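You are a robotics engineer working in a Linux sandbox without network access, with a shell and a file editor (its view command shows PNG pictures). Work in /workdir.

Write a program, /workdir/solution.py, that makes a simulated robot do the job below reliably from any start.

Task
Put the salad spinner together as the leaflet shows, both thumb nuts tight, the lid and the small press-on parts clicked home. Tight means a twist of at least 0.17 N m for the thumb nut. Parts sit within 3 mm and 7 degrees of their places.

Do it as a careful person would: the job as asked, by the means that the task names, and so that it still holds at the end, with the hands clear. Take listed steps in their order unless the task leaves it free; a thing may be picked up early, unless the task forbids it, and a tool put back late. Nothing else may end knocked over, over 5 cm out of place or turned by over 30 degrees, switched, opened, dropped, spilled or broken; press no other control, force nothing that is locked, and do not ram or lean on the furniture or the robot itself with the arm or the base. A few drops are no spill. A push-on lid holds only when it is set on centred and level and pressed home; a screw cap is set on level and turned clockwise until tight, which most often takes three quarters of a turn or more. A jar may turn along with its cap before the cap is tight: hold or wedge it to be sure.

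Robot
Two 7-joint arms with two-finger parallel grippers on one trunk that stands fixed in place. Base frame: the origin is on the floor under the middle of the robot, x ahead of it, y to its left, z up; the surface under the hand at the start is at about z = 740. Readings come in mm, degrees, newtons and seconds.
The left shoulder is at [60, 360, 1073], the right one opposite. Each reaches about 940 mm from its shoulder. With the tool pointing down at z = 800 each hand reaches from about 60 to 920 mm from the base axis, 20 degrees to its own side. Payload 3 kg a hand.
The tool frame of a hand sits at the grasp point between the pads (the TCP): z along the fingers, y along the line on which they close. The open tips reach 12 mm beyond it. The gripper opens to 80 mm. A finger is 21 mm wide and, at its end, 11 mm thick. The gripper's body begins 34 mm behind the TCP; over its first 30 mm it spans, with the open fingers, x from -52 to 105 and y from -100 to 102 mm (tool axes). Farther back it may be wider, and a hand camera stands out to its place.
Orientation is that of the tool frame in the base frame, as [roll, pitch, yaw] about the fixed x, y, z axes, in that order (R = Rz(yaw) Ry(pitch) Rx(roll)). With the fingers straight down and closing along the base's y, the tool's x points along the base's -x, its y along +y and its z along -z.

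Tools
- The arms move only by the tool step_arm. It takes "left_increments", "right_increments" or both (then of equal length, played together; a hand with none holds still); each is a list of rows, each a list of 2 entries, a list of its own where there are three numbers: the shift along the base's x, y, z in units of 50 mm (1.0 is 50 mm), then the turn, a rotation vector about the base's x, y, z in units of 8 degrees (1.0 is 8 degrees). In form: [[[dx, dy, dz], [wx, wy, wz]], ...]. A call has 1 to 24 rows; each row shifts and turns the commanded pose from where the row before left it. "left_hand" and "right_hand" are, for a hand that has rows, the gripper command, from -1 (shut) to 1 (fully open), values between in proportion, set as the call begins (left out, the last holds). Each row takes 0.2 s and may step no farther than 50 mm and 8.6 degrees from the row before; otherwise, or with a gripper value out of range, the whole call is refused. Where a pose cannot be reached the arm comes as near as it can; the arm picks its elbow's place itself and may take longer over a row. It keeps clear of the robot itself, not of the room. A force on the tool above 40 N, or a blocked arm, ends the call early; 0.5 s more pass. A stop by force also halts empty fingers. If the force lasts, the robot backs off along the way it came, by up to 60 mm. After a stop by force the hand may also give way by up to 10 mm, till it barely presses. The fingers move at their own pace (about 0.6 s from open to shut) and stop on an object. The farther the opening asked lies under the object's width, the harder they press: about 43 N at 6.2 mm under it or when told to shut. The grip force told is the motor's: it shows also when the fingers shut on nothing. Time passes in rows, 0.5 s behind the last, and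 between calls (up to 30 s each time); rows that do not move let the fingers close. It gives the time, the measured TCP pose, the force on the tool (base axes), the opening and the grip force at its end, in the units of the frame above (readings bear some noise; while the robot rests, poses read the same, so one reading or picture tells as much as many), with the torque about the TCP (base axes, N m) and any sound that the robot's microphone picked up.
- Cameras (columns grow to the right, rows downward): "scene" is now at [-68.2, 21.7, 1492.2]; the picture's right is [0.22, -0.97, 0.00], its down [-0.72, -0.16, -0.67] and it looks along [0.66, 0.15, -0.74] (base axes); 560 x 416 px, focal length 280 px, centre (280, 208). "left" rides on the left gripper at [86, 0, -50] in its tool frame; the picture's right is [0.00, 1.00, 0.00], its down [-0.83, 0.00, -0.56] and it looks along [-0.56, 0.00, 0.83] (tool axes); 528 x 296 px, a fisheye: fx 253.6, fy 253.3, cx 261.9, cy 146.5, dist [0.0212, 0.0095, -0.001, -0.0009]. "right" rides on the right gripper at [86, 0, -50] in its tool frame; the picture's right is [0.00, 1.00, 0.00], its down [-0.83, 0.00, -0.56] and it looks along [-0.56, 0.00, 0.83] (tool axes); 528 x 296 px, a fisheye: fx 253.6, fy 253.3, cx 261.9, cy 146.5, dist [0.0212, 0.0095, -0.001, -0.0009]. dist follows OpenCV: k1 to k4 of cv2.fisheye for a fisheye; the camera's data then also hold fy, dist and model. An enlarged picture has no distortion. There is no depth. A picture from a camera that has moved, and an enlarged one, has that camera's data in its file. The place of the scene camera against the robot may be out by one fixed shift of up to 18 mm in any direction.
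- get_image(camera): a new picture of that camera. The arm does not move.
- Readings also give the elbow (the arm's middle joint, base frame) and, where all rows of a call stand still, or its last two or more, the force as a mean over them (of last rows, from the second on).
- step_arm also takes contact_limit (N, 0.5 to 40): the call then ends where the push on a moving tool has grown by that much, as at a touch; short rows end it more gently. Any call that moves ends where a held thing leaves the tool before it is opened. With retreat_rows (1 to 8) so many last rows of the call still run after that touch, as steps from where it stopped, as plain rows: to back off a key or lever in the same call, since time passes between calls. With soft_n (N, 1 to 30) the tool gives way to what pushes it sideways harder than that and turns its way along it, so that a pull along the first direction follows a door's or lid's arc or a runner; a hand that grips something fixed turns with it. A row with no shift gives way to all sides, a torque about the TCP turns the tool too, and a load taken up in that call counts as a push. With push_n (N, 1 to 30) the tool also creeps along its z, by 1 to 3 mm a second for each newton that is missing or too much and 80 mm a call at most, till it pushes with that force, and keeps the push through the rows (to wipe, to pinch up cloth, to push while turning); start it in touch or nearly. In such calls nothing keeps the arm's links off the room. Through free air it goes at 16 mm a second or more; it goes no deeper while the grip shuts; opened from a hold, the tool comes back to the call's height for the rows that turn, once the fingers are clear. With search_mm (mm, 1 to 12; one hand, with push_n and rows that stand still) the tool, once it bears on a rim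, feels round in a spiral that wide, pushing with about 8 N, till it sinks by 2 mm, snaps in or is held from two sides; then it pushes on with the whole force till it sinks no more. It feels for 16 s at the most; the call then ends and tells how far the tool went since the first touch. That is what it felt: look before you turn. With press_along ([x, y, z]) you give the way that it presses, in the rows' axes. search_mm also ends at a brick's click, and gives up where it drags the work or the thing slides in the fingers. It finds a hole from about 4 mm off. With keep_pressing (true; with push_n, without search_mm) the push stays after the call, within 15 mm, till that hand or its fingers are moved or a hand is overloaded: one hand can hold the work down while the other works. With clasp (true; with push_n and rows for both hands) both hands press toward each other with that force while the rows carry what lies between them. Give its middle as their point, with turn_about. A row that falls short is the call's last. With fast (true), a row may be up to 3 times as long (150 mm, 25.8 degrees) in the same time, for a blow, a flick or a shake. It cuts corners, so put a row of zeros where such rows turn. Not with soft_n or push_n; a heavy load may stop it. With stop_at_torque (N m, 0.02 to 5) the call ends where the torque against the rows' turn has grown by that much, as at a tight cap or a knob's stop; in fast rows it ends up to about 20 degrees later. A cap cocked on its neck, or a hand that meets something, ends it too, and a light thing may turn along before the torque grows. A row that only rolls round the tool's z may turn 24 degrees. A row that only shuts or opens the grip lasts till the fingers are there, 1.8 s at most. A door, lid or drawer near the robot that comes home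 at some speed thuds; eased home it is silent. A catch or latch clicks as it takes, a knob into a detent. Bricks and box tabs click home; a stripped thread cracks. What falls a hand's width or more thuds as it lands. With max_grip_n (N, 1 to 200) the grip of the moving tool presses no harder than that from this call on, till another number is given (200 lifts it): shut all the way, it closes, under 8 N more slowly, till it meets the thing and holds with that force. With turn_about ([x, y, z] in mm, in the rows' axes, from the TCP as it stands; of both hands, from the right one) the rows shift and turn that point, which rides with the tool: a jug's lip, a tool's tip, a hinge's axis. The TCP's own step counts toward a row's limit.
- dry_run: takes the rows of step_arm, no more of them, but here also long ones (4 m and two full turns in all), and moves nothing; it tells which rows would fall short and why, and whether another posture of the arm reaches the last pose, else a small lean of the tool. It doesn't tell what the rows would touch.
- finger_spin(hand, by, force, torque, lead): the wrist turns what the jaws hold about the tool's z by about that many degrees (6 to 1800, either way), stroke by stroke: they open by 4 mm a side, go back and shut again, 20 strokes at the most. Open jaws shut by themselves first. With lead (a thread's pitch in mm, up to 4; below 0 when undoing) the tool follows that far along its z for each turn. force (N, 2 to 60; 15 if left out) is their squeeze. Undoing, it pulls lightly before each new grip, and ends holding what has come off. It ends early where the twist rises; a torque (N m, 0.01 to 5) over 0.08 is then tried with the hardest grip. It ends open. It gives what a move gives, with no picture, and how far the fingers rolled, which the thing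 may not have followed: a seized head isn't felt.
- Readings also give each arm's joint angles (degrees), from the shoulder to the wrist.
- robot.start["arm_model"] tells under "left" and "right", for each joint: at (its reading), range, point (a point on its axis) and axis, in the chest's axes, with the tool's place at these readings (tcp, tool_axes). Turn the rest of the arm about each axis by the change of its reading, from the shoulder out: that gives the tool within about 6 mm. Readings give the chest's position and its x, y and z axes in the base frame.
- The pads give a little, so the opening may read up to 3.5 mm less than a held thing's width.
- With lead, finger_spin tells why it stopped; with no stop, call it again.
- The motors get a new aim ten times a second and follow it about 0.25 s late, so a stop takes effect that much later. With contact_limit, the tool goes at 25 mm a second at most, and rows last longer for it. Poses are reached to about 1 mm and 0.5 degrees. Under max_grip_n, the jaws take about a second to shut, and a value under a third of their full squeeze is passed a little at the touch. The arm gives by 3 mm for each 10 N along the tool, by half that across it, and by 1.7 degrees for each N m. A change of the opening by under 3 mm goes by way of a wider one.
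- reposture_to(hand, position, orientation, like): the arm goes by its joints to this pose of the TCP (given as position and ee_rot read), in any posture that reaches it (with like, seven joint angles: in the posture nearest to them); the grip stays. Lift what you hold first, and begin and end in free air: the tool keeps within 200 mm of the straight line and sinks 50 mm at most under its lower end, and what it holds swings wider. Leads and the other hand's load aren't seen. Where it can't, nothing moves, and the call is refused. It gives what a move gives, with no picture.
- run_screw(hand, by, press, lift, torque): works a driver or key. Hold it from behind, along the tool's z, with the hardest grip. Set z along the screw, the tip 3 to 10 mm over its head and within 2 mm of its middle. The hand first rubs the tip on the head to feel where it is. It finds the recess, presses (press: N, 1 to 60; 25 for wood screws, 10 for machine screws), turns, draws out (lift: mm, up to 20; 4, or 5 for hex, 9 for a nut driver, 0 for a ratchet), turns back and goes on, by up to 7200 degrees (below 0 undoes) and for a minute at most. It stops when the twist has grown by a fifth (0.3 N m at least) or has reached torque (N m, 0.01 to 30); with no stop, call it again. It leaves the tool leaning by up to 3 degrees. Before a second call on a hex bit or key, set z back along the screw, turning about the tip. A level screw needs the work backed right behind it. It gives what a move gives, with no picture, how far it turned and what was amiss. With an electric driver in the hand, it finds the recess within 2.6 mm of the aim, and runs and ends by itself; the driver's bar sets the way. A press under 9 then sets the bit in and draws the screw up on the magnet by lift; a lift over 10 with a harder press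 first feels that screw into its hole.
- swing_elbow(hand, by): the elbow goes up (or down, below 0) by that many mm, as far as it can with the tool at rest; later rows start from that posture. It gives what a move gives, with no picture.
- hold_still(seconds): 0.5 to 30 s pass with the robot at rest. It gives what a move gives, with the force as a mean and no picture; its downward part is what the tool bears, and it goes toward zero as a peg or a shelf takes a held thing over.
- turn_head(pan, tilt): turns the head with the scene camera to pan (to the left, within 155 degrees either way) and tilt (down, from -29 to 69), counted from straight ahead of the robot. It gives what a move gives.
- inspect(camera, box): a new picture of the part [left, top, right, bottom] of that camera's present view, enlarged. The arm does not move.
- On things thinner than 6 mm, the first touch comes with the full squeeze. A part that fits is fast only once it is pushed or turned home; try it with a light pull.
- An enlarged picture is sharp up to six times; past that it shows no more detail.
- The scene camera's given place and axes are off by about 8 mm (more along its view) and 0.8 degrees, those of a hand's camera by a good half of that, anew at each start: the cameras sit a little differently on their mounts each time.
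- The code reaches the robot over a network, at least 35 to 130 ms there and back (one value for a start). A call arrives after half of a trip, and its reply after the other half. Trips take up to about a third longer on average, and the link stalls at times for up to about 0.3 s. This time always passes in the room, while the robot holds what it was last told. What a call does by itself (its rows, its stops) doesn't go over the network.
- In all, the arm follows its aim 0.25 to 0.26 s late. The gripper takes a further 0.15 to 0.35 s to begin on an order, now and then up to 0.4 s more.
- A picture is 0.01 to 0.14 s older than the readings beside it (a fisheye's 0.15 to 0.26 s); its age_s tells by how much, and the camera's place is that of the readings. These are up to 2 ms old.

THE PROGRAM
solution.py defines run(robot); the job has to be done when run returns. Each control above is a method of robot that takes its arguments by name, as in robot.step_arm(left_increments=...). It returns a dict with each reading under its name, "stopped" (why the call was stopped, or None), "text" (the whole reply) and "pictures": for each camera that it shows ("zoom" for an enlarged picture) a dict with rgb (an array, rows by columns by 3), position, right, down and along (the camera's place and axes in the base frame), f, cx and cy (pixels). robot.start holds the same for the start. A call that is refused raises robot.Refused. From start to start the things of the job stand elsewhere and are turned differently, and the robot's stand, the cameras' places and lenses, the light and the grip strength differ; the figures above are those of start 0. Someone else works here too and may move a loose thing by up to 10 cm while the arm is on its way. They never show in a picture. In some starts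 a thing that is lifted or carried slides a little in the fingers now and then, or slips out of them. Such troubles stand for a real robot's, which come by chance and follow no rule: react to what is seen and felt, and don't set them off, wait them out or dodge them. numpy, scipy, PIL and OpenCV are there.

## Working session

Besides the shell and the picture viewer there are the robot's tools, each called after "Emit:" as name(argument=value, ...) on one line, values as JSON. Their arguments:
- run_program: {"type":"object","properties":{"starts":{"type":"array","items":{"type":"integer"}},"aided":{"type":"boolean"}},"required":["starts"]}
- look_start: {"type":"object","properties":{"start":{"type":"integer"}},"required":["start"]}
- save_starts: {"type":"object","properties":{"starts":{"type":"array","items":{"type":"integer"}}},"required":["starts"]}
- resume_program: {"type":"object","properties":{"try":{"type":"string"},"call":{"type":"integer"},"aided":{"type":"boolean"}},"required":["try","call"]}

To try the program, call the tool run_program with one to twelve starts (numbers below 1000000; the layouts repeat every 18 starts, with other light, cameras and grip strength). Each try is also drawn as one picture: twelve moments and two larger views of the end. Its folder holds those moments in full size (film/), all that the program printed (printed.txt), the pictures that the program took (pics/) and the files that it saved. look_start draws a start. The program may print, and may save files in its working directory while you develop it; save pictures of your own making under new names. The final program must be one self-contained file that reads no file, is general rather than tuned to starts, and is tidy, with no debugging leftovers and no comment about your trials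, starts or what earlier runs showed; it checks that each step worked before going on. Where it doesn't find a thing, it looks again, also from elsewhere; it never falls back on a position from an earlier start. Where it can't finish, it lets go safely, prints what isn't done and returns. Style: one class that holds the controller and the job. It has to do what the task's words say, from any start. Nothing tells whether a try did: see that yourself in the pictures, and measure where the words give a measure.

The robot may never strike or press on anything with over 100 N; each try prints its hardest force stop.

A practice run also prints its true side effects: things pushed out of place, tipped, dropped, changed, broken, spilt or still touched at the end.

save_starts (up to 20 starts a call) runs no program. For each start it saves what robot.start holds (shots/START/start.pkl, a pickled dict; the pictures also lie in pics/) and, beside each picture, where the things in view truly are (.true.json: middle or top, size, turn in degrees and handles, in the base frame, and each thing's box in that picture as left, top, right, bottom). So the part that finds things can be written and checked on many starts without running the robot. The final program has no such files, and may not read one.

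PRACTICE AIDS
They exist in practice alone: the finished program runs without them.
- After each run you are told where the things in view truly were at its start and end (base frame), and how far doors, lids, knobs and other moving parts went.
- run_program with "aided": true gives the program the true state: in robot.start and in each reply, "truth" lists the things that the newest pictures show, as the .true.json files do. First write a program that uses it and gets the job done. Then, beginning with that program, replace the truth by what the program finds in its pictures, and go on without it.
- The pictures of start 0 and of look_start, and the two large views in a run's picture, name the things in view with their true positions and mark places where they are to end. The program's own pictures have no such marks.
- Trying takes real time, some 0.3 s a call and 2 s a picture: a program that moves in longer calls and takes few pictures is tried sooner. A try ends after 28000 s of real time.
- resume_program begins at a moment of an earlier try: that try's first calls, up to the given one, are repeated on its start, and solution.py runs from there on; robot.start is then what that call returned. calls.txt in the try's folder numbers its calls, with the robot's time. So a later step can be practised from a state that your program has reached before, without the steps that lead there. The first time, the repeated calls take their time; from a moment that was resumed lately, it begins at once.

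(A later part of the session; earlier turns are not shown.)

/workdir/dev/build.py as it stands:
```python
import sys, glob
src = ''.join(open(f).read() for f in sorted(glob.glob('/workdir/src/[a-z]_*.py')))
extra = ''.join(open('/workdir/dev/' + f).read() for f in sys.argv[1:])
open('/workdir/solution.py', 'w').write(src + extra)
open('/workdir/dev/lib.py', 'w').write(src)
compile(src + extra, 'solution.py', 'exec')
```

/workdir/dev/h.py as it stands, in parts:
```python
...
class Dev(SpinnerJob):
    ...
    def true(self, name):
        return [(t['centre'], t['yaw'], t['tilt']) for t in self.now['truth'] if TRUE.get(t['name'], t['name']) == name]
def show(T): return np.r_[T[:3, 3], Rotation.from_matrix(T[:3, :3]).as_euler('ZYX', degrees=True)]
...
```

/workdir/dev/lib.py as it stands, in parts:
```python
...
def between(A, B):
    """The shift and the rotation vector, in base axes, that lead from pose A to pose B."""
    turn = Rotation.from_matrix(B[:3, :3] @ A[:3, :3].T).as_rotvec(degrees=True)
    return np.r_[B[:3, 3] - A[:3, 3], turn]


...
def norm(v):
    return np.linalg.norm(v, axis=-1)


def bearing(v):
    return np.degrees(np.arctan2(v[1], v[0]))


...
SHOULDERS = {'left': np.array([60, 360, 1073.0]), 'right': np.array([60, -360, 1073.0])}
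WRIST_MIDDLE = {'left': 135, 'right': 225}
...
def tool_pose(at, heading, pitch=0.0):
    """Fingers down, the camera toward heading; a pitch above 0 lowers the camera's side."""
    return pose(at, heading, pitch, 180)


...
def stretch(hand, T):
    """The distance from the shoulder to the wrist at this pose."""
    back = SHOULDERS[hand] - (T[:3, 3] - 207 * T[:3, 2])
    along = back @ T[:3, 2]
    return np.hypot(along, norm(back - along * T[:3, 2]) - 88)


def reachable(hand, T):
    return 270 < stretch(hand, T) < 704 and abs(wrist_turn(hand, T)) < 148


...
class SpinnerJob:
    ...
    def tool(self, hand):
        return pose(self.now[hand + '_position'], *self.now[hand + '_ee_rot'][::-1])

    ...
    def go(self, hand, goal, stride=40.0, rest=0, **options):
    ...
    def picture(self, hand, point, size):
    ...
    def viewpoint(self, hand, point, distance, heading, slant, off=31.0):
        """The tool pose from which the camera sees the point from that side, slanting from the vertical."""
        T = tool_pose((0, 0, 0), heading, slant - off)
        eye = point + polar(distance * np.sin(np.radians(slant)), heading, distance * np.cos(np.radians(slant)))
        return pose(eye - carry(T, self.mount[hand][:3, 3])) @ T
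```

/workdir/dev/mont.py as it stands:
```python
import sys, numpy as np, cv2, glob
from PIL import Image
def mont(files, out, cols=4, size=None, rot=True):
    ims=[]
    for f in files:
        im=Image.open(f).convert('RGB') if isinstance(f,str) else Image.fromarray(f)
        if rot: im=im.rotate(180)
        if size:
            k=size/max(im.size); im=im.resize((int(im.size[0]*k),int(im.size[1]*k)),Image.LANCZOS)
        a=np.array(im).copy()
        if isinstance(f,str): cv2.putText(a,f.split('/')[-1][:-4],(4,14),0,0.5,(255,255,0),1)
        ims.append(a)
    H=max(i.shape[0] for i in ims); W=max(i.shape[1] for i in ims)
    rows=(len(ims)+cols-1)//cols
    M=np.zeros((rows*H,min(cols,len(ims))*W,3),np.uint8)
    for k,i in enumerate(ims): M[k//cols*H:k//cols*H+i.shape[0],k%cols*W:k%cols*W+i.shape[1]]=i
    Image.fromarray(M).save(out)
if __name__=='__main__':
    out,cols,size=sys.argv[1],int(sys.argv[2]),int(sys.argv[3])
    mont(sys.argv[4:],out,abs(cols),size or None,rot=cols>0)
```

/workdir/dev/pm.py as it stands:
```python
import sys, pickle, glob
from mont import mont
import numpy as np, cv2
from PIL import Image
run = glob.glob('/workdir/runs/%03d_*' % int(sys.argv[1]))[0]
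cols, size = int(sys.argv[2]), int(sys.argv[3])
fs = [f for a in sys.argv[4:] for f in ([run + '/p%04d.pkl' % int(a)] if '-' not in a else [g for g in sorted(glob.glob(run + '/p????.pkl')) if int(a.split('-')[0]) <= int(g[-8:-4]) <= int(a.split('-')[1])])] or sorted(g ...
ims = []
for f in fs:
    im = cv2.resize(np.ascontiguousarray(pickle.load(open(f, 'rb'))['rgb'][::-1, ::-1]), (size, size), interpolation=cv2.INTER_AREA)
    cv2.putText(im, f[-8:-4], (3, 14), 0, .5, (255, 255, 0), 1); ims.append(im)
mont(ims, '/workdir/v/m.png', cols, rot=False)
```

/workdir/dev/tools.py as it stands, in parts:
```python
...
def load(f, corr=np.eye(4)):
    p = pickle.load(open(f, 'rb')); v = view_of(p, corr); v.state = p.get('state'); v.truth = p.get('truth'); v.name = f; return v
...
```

View /workdir/v/m.png

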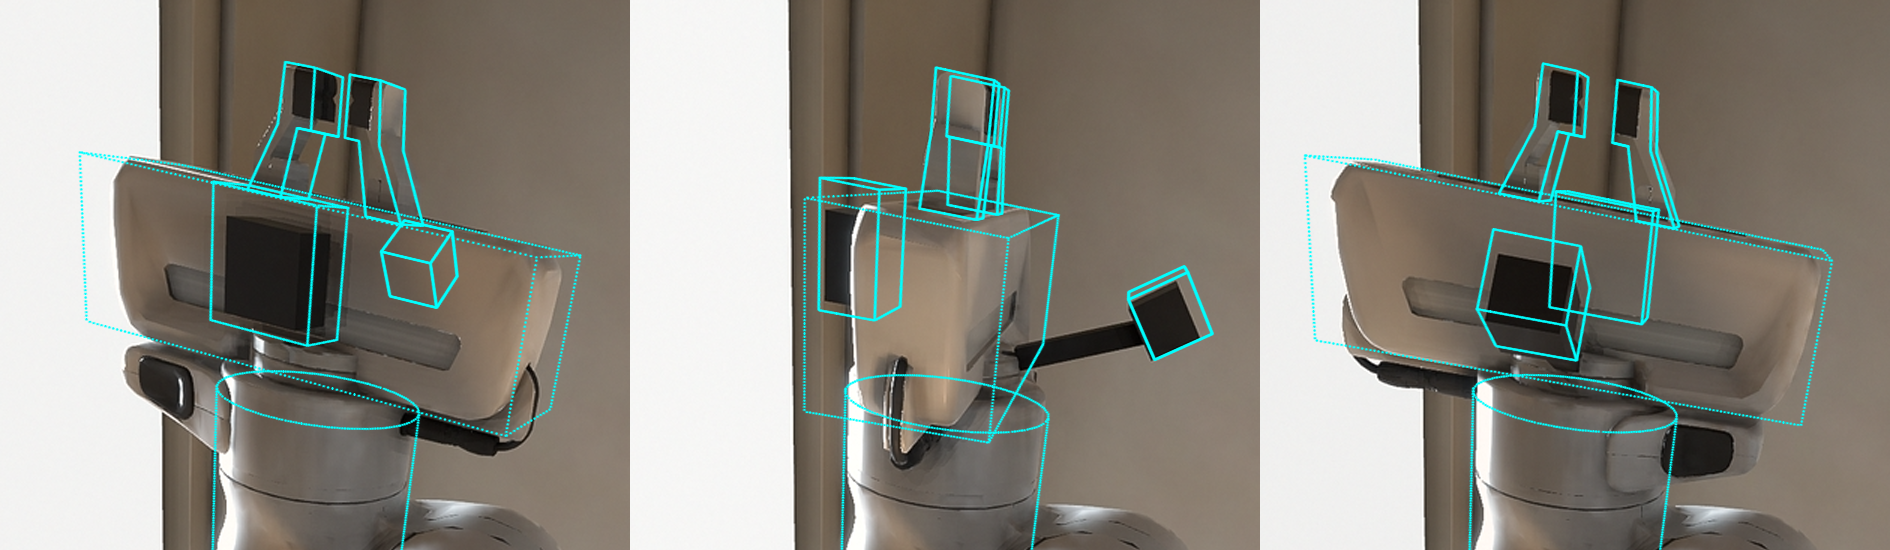

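```bash
cd /workdir && df -h . | tail -1
cat > dev/truth.py <<'EOF'
import json, glob, numpy as np
TRUE = {'spinner bowl': 'bowl', 'pivot bush': 'bush', 'spinner basket': 'basket', 'spinner lid': 'lid', 'gear cover': 'cover', 'thumb nut': 'nut', 'drain stopper': 'stopper', 'brake button': 'button', 'spinner crank': 'crank', 'spinner grip': 'grip', 'axle cap': 'cap', 'gear tray': 'tray', 'spinner leaflet': 'leaflet'}
def merged(lists):
    out = {}
    for l in lists:
        for t in l or []: out[(t['name'], tuple(np.round(np.array(t['centre']) / 4)) if 'nut' in t['name'] else 0)] = dict(t, name=TRUE.get(t['name'], t['name']))
    return list(out.values())
def truth(s):
    ls = [json.load(open(f)) for f in glob.glob(f'/workdir/shots/{s}/pics/*.true.json')]
    return merged([l if isinstance(l, list) else l['things'] for l in ls])
EOF
cd dev; python3 - <<'EOF'
from truth import *
for s in range(18):
    T=truth(s); d={t['name']:t for t in T}
    lf=d.get('leaflet'); small=[t for t in T if t['name'] not in('leaflet','bowl','lid','basket','tray','cover','red napkin') and t['size'][0]<70]
    b=np.array(d['bowl']['centre'][:2]); y=np.radians(d['bowl']['yaw']); b=b+4.5*np.array([-np.sin(y),np.cos(y)])
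    near=sorted((round(np.linalg.norm(np.array(t['centre'][:2])-b)),t['name']) for t in small)[:2]
    print(s,len(small),'leaf',lf and (lf['centre'],lf['size'],lf['yaw']),'tray',d['tray']['centre'][:2],d['tray']['yaw'],'bask',d['basket']['centre'][:2],'maxx',max((t['centre'][:2] for t in small)),near)
EOF
```

```text
/dev/vda        252G  1.6G   80G   2% /
0 11 leaf None tray [645.0, -64.0] -90.0 bask [757.0, 531.0] maxx [846.0, 8.0] [(167, 'stopper'), (179, 'idler gear')]
1 11 leaf None tray [695.0, -64.0] -90.0 bask [874.0, 642.0] maxx [878.0, 115.0] [(181, 'small gear'), (183, 'bush')]
2 11 leaf None tray [710.0, -91.0] -89.0 bask [793.0, 653.0] maxx [812.0, 98.0] [(157, 'cap'), (168, 'button')]
3 11 leaf None tray [658.0, -212.0] -89.0 bask [840.0, 522.0] maxx [823.0, 96.0] [(171, 'grip'), (239, 'crank')]
4 11 leaf None tray [645.0, -114.0] -90.0 bask [846.0, 476.0] maxx [663.0, -32.0] [(189, 'nut'), (198, 'large gear')]
5 11 leaf None tray [645.0, -14.0] -90.0 bask [812.0, 621.0] maxx [759.0, 153.0] [(146, 'bush'), (151, 'nut')]
6 11 leaf None tray [645.0, -64.0] -90.0 bask [815.0, 575.0] maxx [847.0, 62.0] [(125, 'nut'), (145, 'small gear')]
7 11 leaf None tray [695.0, -69.0] -91.0 bask [882.0, 593.0] maxx [833.0, 156.0] [(145, 'small gear'), (158, 'large gear')]
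8 11 leaf None tray [645.0, -164.0] -90.0 bask [816.0, 558.0] maxx [840.0, -79.0] [(170, 'large gear'), (186, 'small gear')]
9 11 leaf None tray [645.0, -64.0] -90.0 bask [835.0, 613.0] maxx [857.0, 84.0] [(138, 'nut'), (153, 'bush')]
10 11 leaf None tray [595.0, -164.0] -90.0 bask [769.0, 541.0] maxx [795.0, -3.0] [(167, 'large gear'), (179, 'small gear')]
11 11 leaf None tray [595.0, -114.0] -90.0 bask [784.0, 561.0] maxx [805.0, -32.0] [(243, 'small gear'), (248, 'idler gear')]
12 11 leaf None tray [645.0, -114.0] -90.0 bask [823.0, 555.0] maxx [836.0, 32.0] [(173, 'stopper'), (181, 'bush')]
13 11 leaf None tray [645.0, -14.0] -90.0 bask [775.0, 627.0] maxx [804.0, 183.0] [(149, 'nut'), (156, 'nut')]
14 11 leaf None tray [645.0, -164.0] -90.0 bask [837.0, 514.0] maxx [827.0, -147.0] [(143, 'idler gear'), (145, 'bush')]
15 11 leaf None tray [695.0, -64.0] -90.0 bask [879.0, 642.0] maxx [877.0, 309.0] [(131, 'stopper'), (214, 'crank')]
16 11 leaf None tray [545.0, -164.0] -90.0 bask [703.0, 288.0] maxx [831.0, -121.0] [(151, 'nut'), (165, 'bush')]
17 11 leaf None tray [645.0, -14.0] -90.0 bask [846.0, 701.0] maxx [821.0, 358.0] [(191, 'cap'), (210, 'large gear')]
```

```bash
cd /workdir && cat > dev/e8.py <<'EOF'
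def overhead(j, hand, at, height=330, slant=10):
    point = np.array([at[0], at[1], 740.0])
    out = bearing(point - SHOULDERS[hand])
    T = j.viewpoint(hand, point, height, out + (10 if hand == 'left' else -10), slant, 34)
    j.go(hand, T, 48, rest=2, opening=80)
    e = between(j.tool(hand), T)
    if norm(e[:3]) > 4: print('short', hand, at, e, stretch(hand, T))
    return j.picture(hand, point, 1000)
def run(robot):
    j = Dev(robot); truths = [robot.start['truth']]
    j.go('left', tool_pose((400, 520, 1080), 120), 48)
    for at in [(480, -90), (750, -90), (750, -330), (480, -330)]:
        overhead(j, 'right', at); truths.append(j.now['truth'])
    T = {TRUE.get(t['name'], t['name']): t for l in truths for t in l}
    def around(hand, point, dist):
        ok = []
        for w in range(-140, 141, 10):
            for slant in (38, 30, 22, 14):
                V = j.viewpoint(hand, point, dist, bearing(point - SHOULDERS[hand]) + WRIST_MIDDLE[hand] + w, slant)
                if reachable(hand, V): ok.append(V); break
        for k in np.linspace(0, len(ok) - 1, 4).round().astype(int):
            j.go(hand, ok[k], 48, rest=2); e = between(j.tool(hand), ok[k])
            if norm(e[:3]) > 4: print('short', hand, show(ok[k]), e, stretch(hand, ok[k]))
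            j.picture(hand, point, 215 if hand == 'left' else 180)
    around('right', np.array([*T['cover']['centre'][:2], 760]), 210)
    j.go('right', tool_pose((400, -520, 1080), 240), 48)
    for at in [(480, 150), (750, 150), (750, 390), (480, 390), (480, 620), (750, 620)]:
        overhead(j, 'left', at); truths.append(j.now['truth'])
    T = {TRUE.get(t['name'], t['name']): t for l in truths for t in l}
    around('left', np.array([*T['lid']['centre'][:2], 765]), 240)
    print(T.get('leaflet'))
EOF
python3 dev/build.py h.py e8.py
```

```text
(no output)
```

Emit:
run_program(starts=[1,2,3], aided=true)

```text
start 1: the program ran to its end; ended at 69 s after 40 calls; force stops 0; side effects: none; picture: runs/017_start1/film.png
truly, at the start (base frame, mm): spinner bowl middle [725.0, 221.0, 790.0], turned -175.0 degrees; pivot bush middle [680.0, 39.0, 752.0], turned 177.0 degrees; spinner basket middle [874.0, 642.0, 792.0], turned 94.0 degrees; small gear middle [558.0, 147.0, 745.0], turned -84.0 degrees; idler gear middle [632.0, 46.0, 749.0], turned -173.0 degrees; large gear middle [554.0, -251.0, 764.0], turned -162.0 degrees; gear cover middle [795.0, -64.0, 758.0], turned -90.0 degrees; spinner crank middle [878.0, 115.0, 753.0], turned -13.0 degrees; spinner lid middle [631.0, 487.0, 778.0], turned -72.0 degrees; thumb nut middle [732.0, -174.0, 751.0], turned 138.0 degrees; thumb nut middle [498.0, -140.0, 747.0], turned -26.0 degrees; brake button middle [717.0, -230.0, 751.0], turned -172.0 degrees; drain stopper middle [676.0, -44.0, 755.0], turned -165.0 degrees; axle cap middle [514.0, -94.0, 746.0], turned 150.0 degrees; spinner grip middle [644.0, -231.0, 755.0], turned 164.0 degrees; gear tray middle [695.0, -64.0,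 749.0], turned -90.0 degrees
truly, at the end (base frame, mm): spinner bowl middle [725.0, 221.0, 790.0], turned -175.0 degrees; pivot bush middle [680.0, 39.0, 752.0], turned 177.0 degrees; spinner basket middle [874.0, 642.0, 792.0], turned 94.0 degrees; small gear middle [558.0, 147.0, 745.0], turned -84.0 degrees; idler gear middle [632.0, 46.0, 749.0], turned -173.0 degrees; large gear middle [554.0, -251.0, 764.0], turned -162.0 degrees; gear cover middle [795.0, -64.0, 758.0], turned -90.0 degrees; spinner crank middle [878.0, 115.0, 753.0], turned -13.0 degrees; spinner lid middle [631.0, 487.0, 778.0], turned -72.0 degrees; thumb nut middle [732.0, -174.0, 751.0], turned 138.0 degrees; thumb nut middle [498.0, -140.0, 747.0], turned -26.0 degrees; brake button middle [717.0, -230.0, 751.0], turned -172.0 degrees; drain stopper middle [676.0, -44.0, 755.0], turned -165.0 degrees; axle cap middle [514.0, -94.0, 746.0], turned 150.0 degrees; spinner grip middle [644.0, -231.0, 755.0], turned 164.0 degrees; red napkin middle [666.0, -597.0, 762.0]
short left (750, 620) [-3.9  -1.38  2.05  0.08  0.05  0.19] 576.5248823025294
None

start 2: the program ran to its end; ended at 69 s after 40 calls; force stops 0; side effects: none; picture: runs/017_start2/film.png
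truly, at the start (base frame, mm): spinner bowl middle [645.0, 186.0, 790.0], turned -90.0 degrees; pivot bush middle [595.0, -95.0, 752.0], turned -12.0 degrees; spinner basket middle [793.0, 653.0, 792.0], turned -16.0 degrees; small gear middle [777.0, -299.0, 745.0], turned -67.0 degrees; idler gear middle [812.0, 98.0, 745.0], turned 141.0 degrees; large gear middle [724.0, -20.0, 768.0], turned -89.0 degrees; gear cover middle [810.0, -89.0, 758.0], turned -89.0 degrees; spinner crank middle [633.0, -316.0, 753.0], turned 133.0 degrees; spinner lid middle [705.0, 403.0, 778.0], turned -91.0 degrees; thumb nut middle [505.0, -101.0, 747.0], turned 77.0 degrees; thumb nut middle [567.0, -259.0, 747.0], turned 106.0 degrees; brake button middle [800.0, 261.0, 751.0], turned 152.0 degrees; drain stopper middle [688.0, -150.0, 755.0], turned -13.0 degrees; axle cap middle [513.0, 109.0, 746.0], turned -76.0 degrees; spinner grip middle [578.0, -187.0, 759.0], turned -87.0 degrees; gear tray middle [710.0, -91.0, 749.0], turned -89.0 degrees
truly, at the end (base frame, mm): spinner bowl middle [645.0, 186.0, 790.0], turned -90.0 degrees; pivot bush middle [595.0, -95.0, 752.0], turned -12.0 degrees; spinner basket middle [793.0, 653.0, 792.0], turned -16.0 degrees; small gear middle [777.0, -299.0, 745.0], turned -67.0 degrees; idler gear middle [812.0, 98.0, 745.0], turned 141.0 degrees; large gear middle [724.0, -20.0, 768.0], turned -89.0 degrees; gear cover middle [810.0, -89.0, 758.0], turned -89.0 degrees; spinner crank middle [633.0, -316.0, 753.0], turned 133.0 degrees; spinner lid middle [705.0, 403.0, 778.0], turned -91.0 degrees; thumb nut middle [505.0, -101.0, 747.0], turned 77.0 degrees; thumb nut middle [567.0, -259.0, 747.0], turned 106.0 degrees; brake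 button middle [800.0, 261.0, 751.0], turned 152.0 degrees; drain stopper middle [688.0, -150.0, 755.0], turned -13.0 degrees; axle cap middle [513.0, 109.0, 746.0], turned -76.0 degrees; spinner grip middle [578.0, -187.0, 759.0], turned -87.0 degrees; spinner leaflet middle [1005.0, 295.0, 873.0], turned -97.0 degrees
None

start 3: the program ran to its end; ended at 73 s after 40 calls; force stops 0; side effects: none; picture: runs/017_start3/film.png
truly, at the start (base frame, mm): spinner bowl middle [590.0, 148.0, 790.0], turned 46.0 degrees; pivot bush middle [595.0, -133.0, 752.0], turned 13.0 degrees; spinner basket middle [840.0, 522.0, 792.0], turned -142.0 degrees; small gear middle [723.0, -422.0, 745.0], turned 93.0 degrees; idler gear middle [823.0, 96.0, 745.0], turned 177.0 degrees; large gear middle [742.0, -43.0, 764.0], turned 78.0 degrees; gear cover middle [758.0, -211.0, 758.0], turned -89.0 degrees; spinner crank middle [461.0, -52.0, 753.0], turned -66.0 degrees; spinner lid middle [585.0, 425.0, 778.0], turned -105.0 degrees; thumb nut middle [610.0, -422.0, 747.0], turned 42.0 degrees; thumb nut middle [462.0, -172.0, 747.0], turned 77.0 degrees; brake button middle [714.0, -353.0, 751.0], turned 139.0 degrees; drain stopper middle [635.0, -322.0, 755.0], turned -172.0 degrees; axle cap middle [546.0, -256.0, 750.0], turned 52.0 degrees; spinner grip middle [593.0, -20.0, 755.0], turned -59.0 degrees; gear tray middle [658.0, -212.0, 749.0], turned -89.0 degrees
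truly, at the end (base frame, mm): spinner bowl middle [590.0, 148.0, 790.0], turned 46.0 degrees; pivot bush middle [595.0, -133.0, 752.0], turned 13.0 degrees; spinner basket middle [840.0, 522.0, 792.0], turned -142.0 degrees; small gear middle [723.0, -422.0, 745.0], turned 93.0 degrees; idler gear middle [823.0, 96.0, 745.0], turned 177.0 degrees; large gear middle [742.0, -43.0, 764.0], turned 78.0 degrees; gear cover middle [758.0, -211.0, 758.0], turned -89.0 degrees; spinner crank middle [461.0, -52.0, 753.0], turned -66.0 degrees; spinner lid middle [585.0, 425.0, 778.0], turned -105.0 degrees; thumb nut middle [610.0, -422.0, 747.0], turned 42.0 degrees; thumb nut middle [462.0, -172.0, 747.0], turned 77.0 degrees; brake button middle [714.0, -353.0, 751.0], turned 139.0 degrees; drain stopper middle [635.0, -322.0, 755.0], turned -172.0 degrees; axle cap middle [546.0, -256.0, 750.0], turned 52.0 degrees; spinner grip middle [593.0, -20.0, 755.0], turned -59.0 degrees; red napkin middle [616.0, -746.0, 762.0]
short left (480, 150) [ 5.04  0.74 -0.06 -0.09  0.03  0.19] 312.06877430811585
None
```

```bash
cd /workdir/dev; python3 pm.py 17 6 300
```

```text
(no output)
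```

View /workdir/v/m.png

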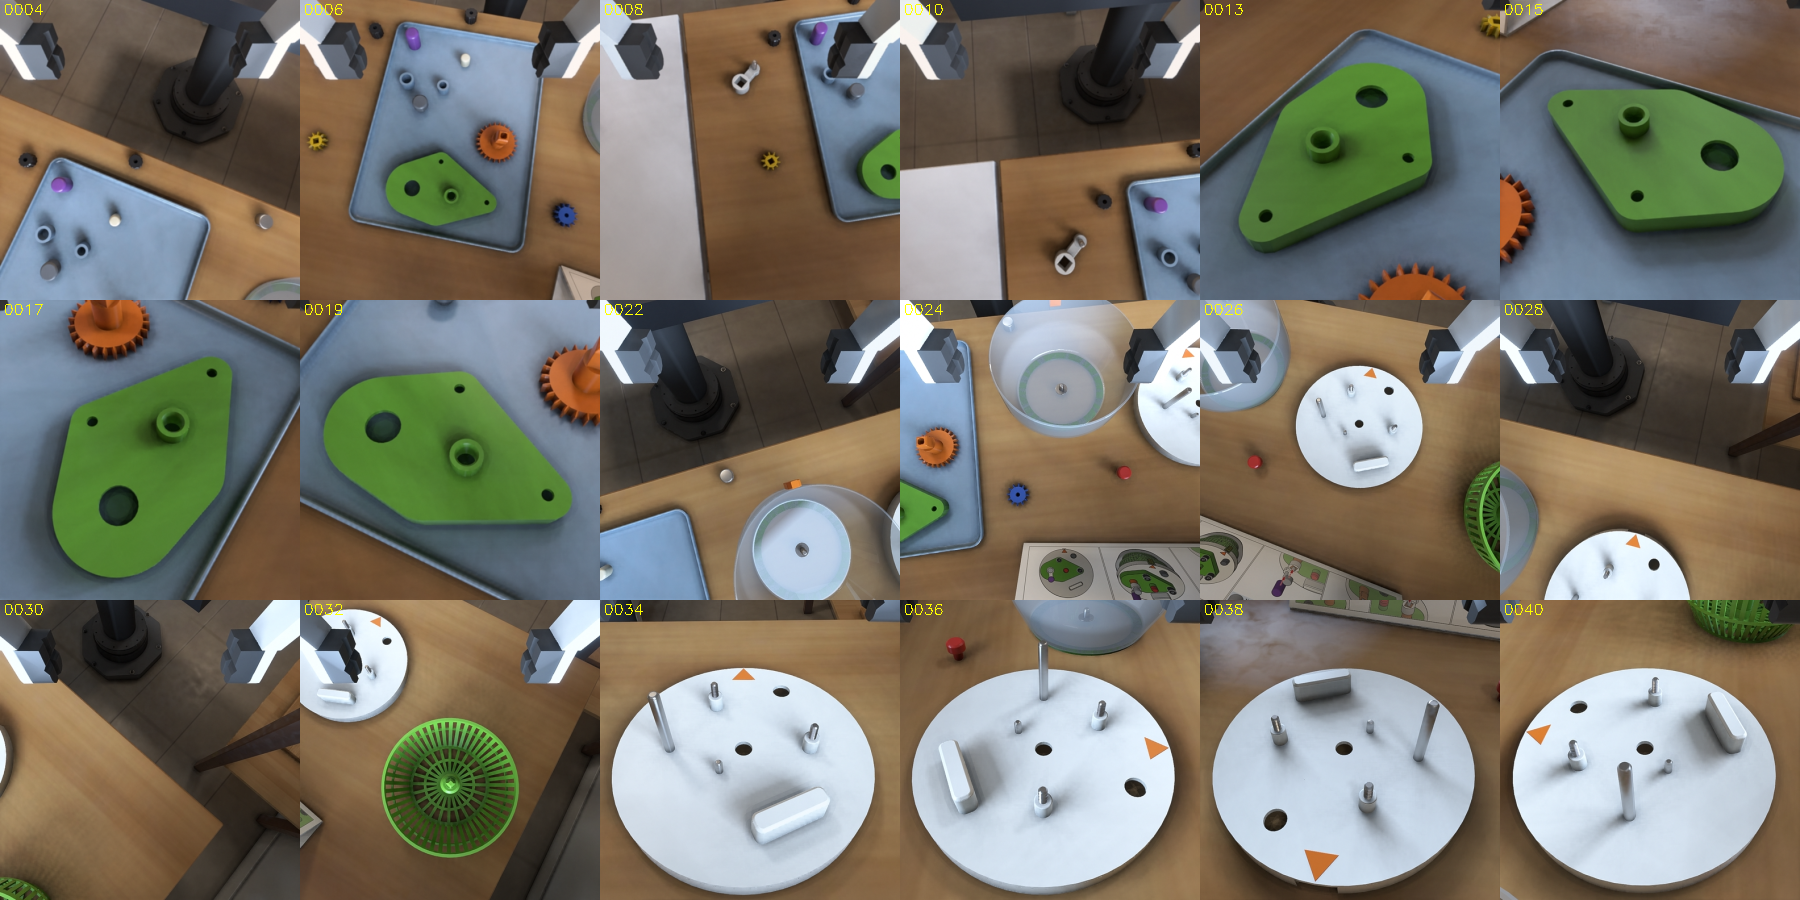

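```bash
cd /workdir && sed -i 's/(480, /(510, /g; s/(750, /(760, /g; s/    print(T.get(.leaflet.))//' dev/e8.py && python3 dev/build.py h.py e8.py
```

```text
(no output)
```

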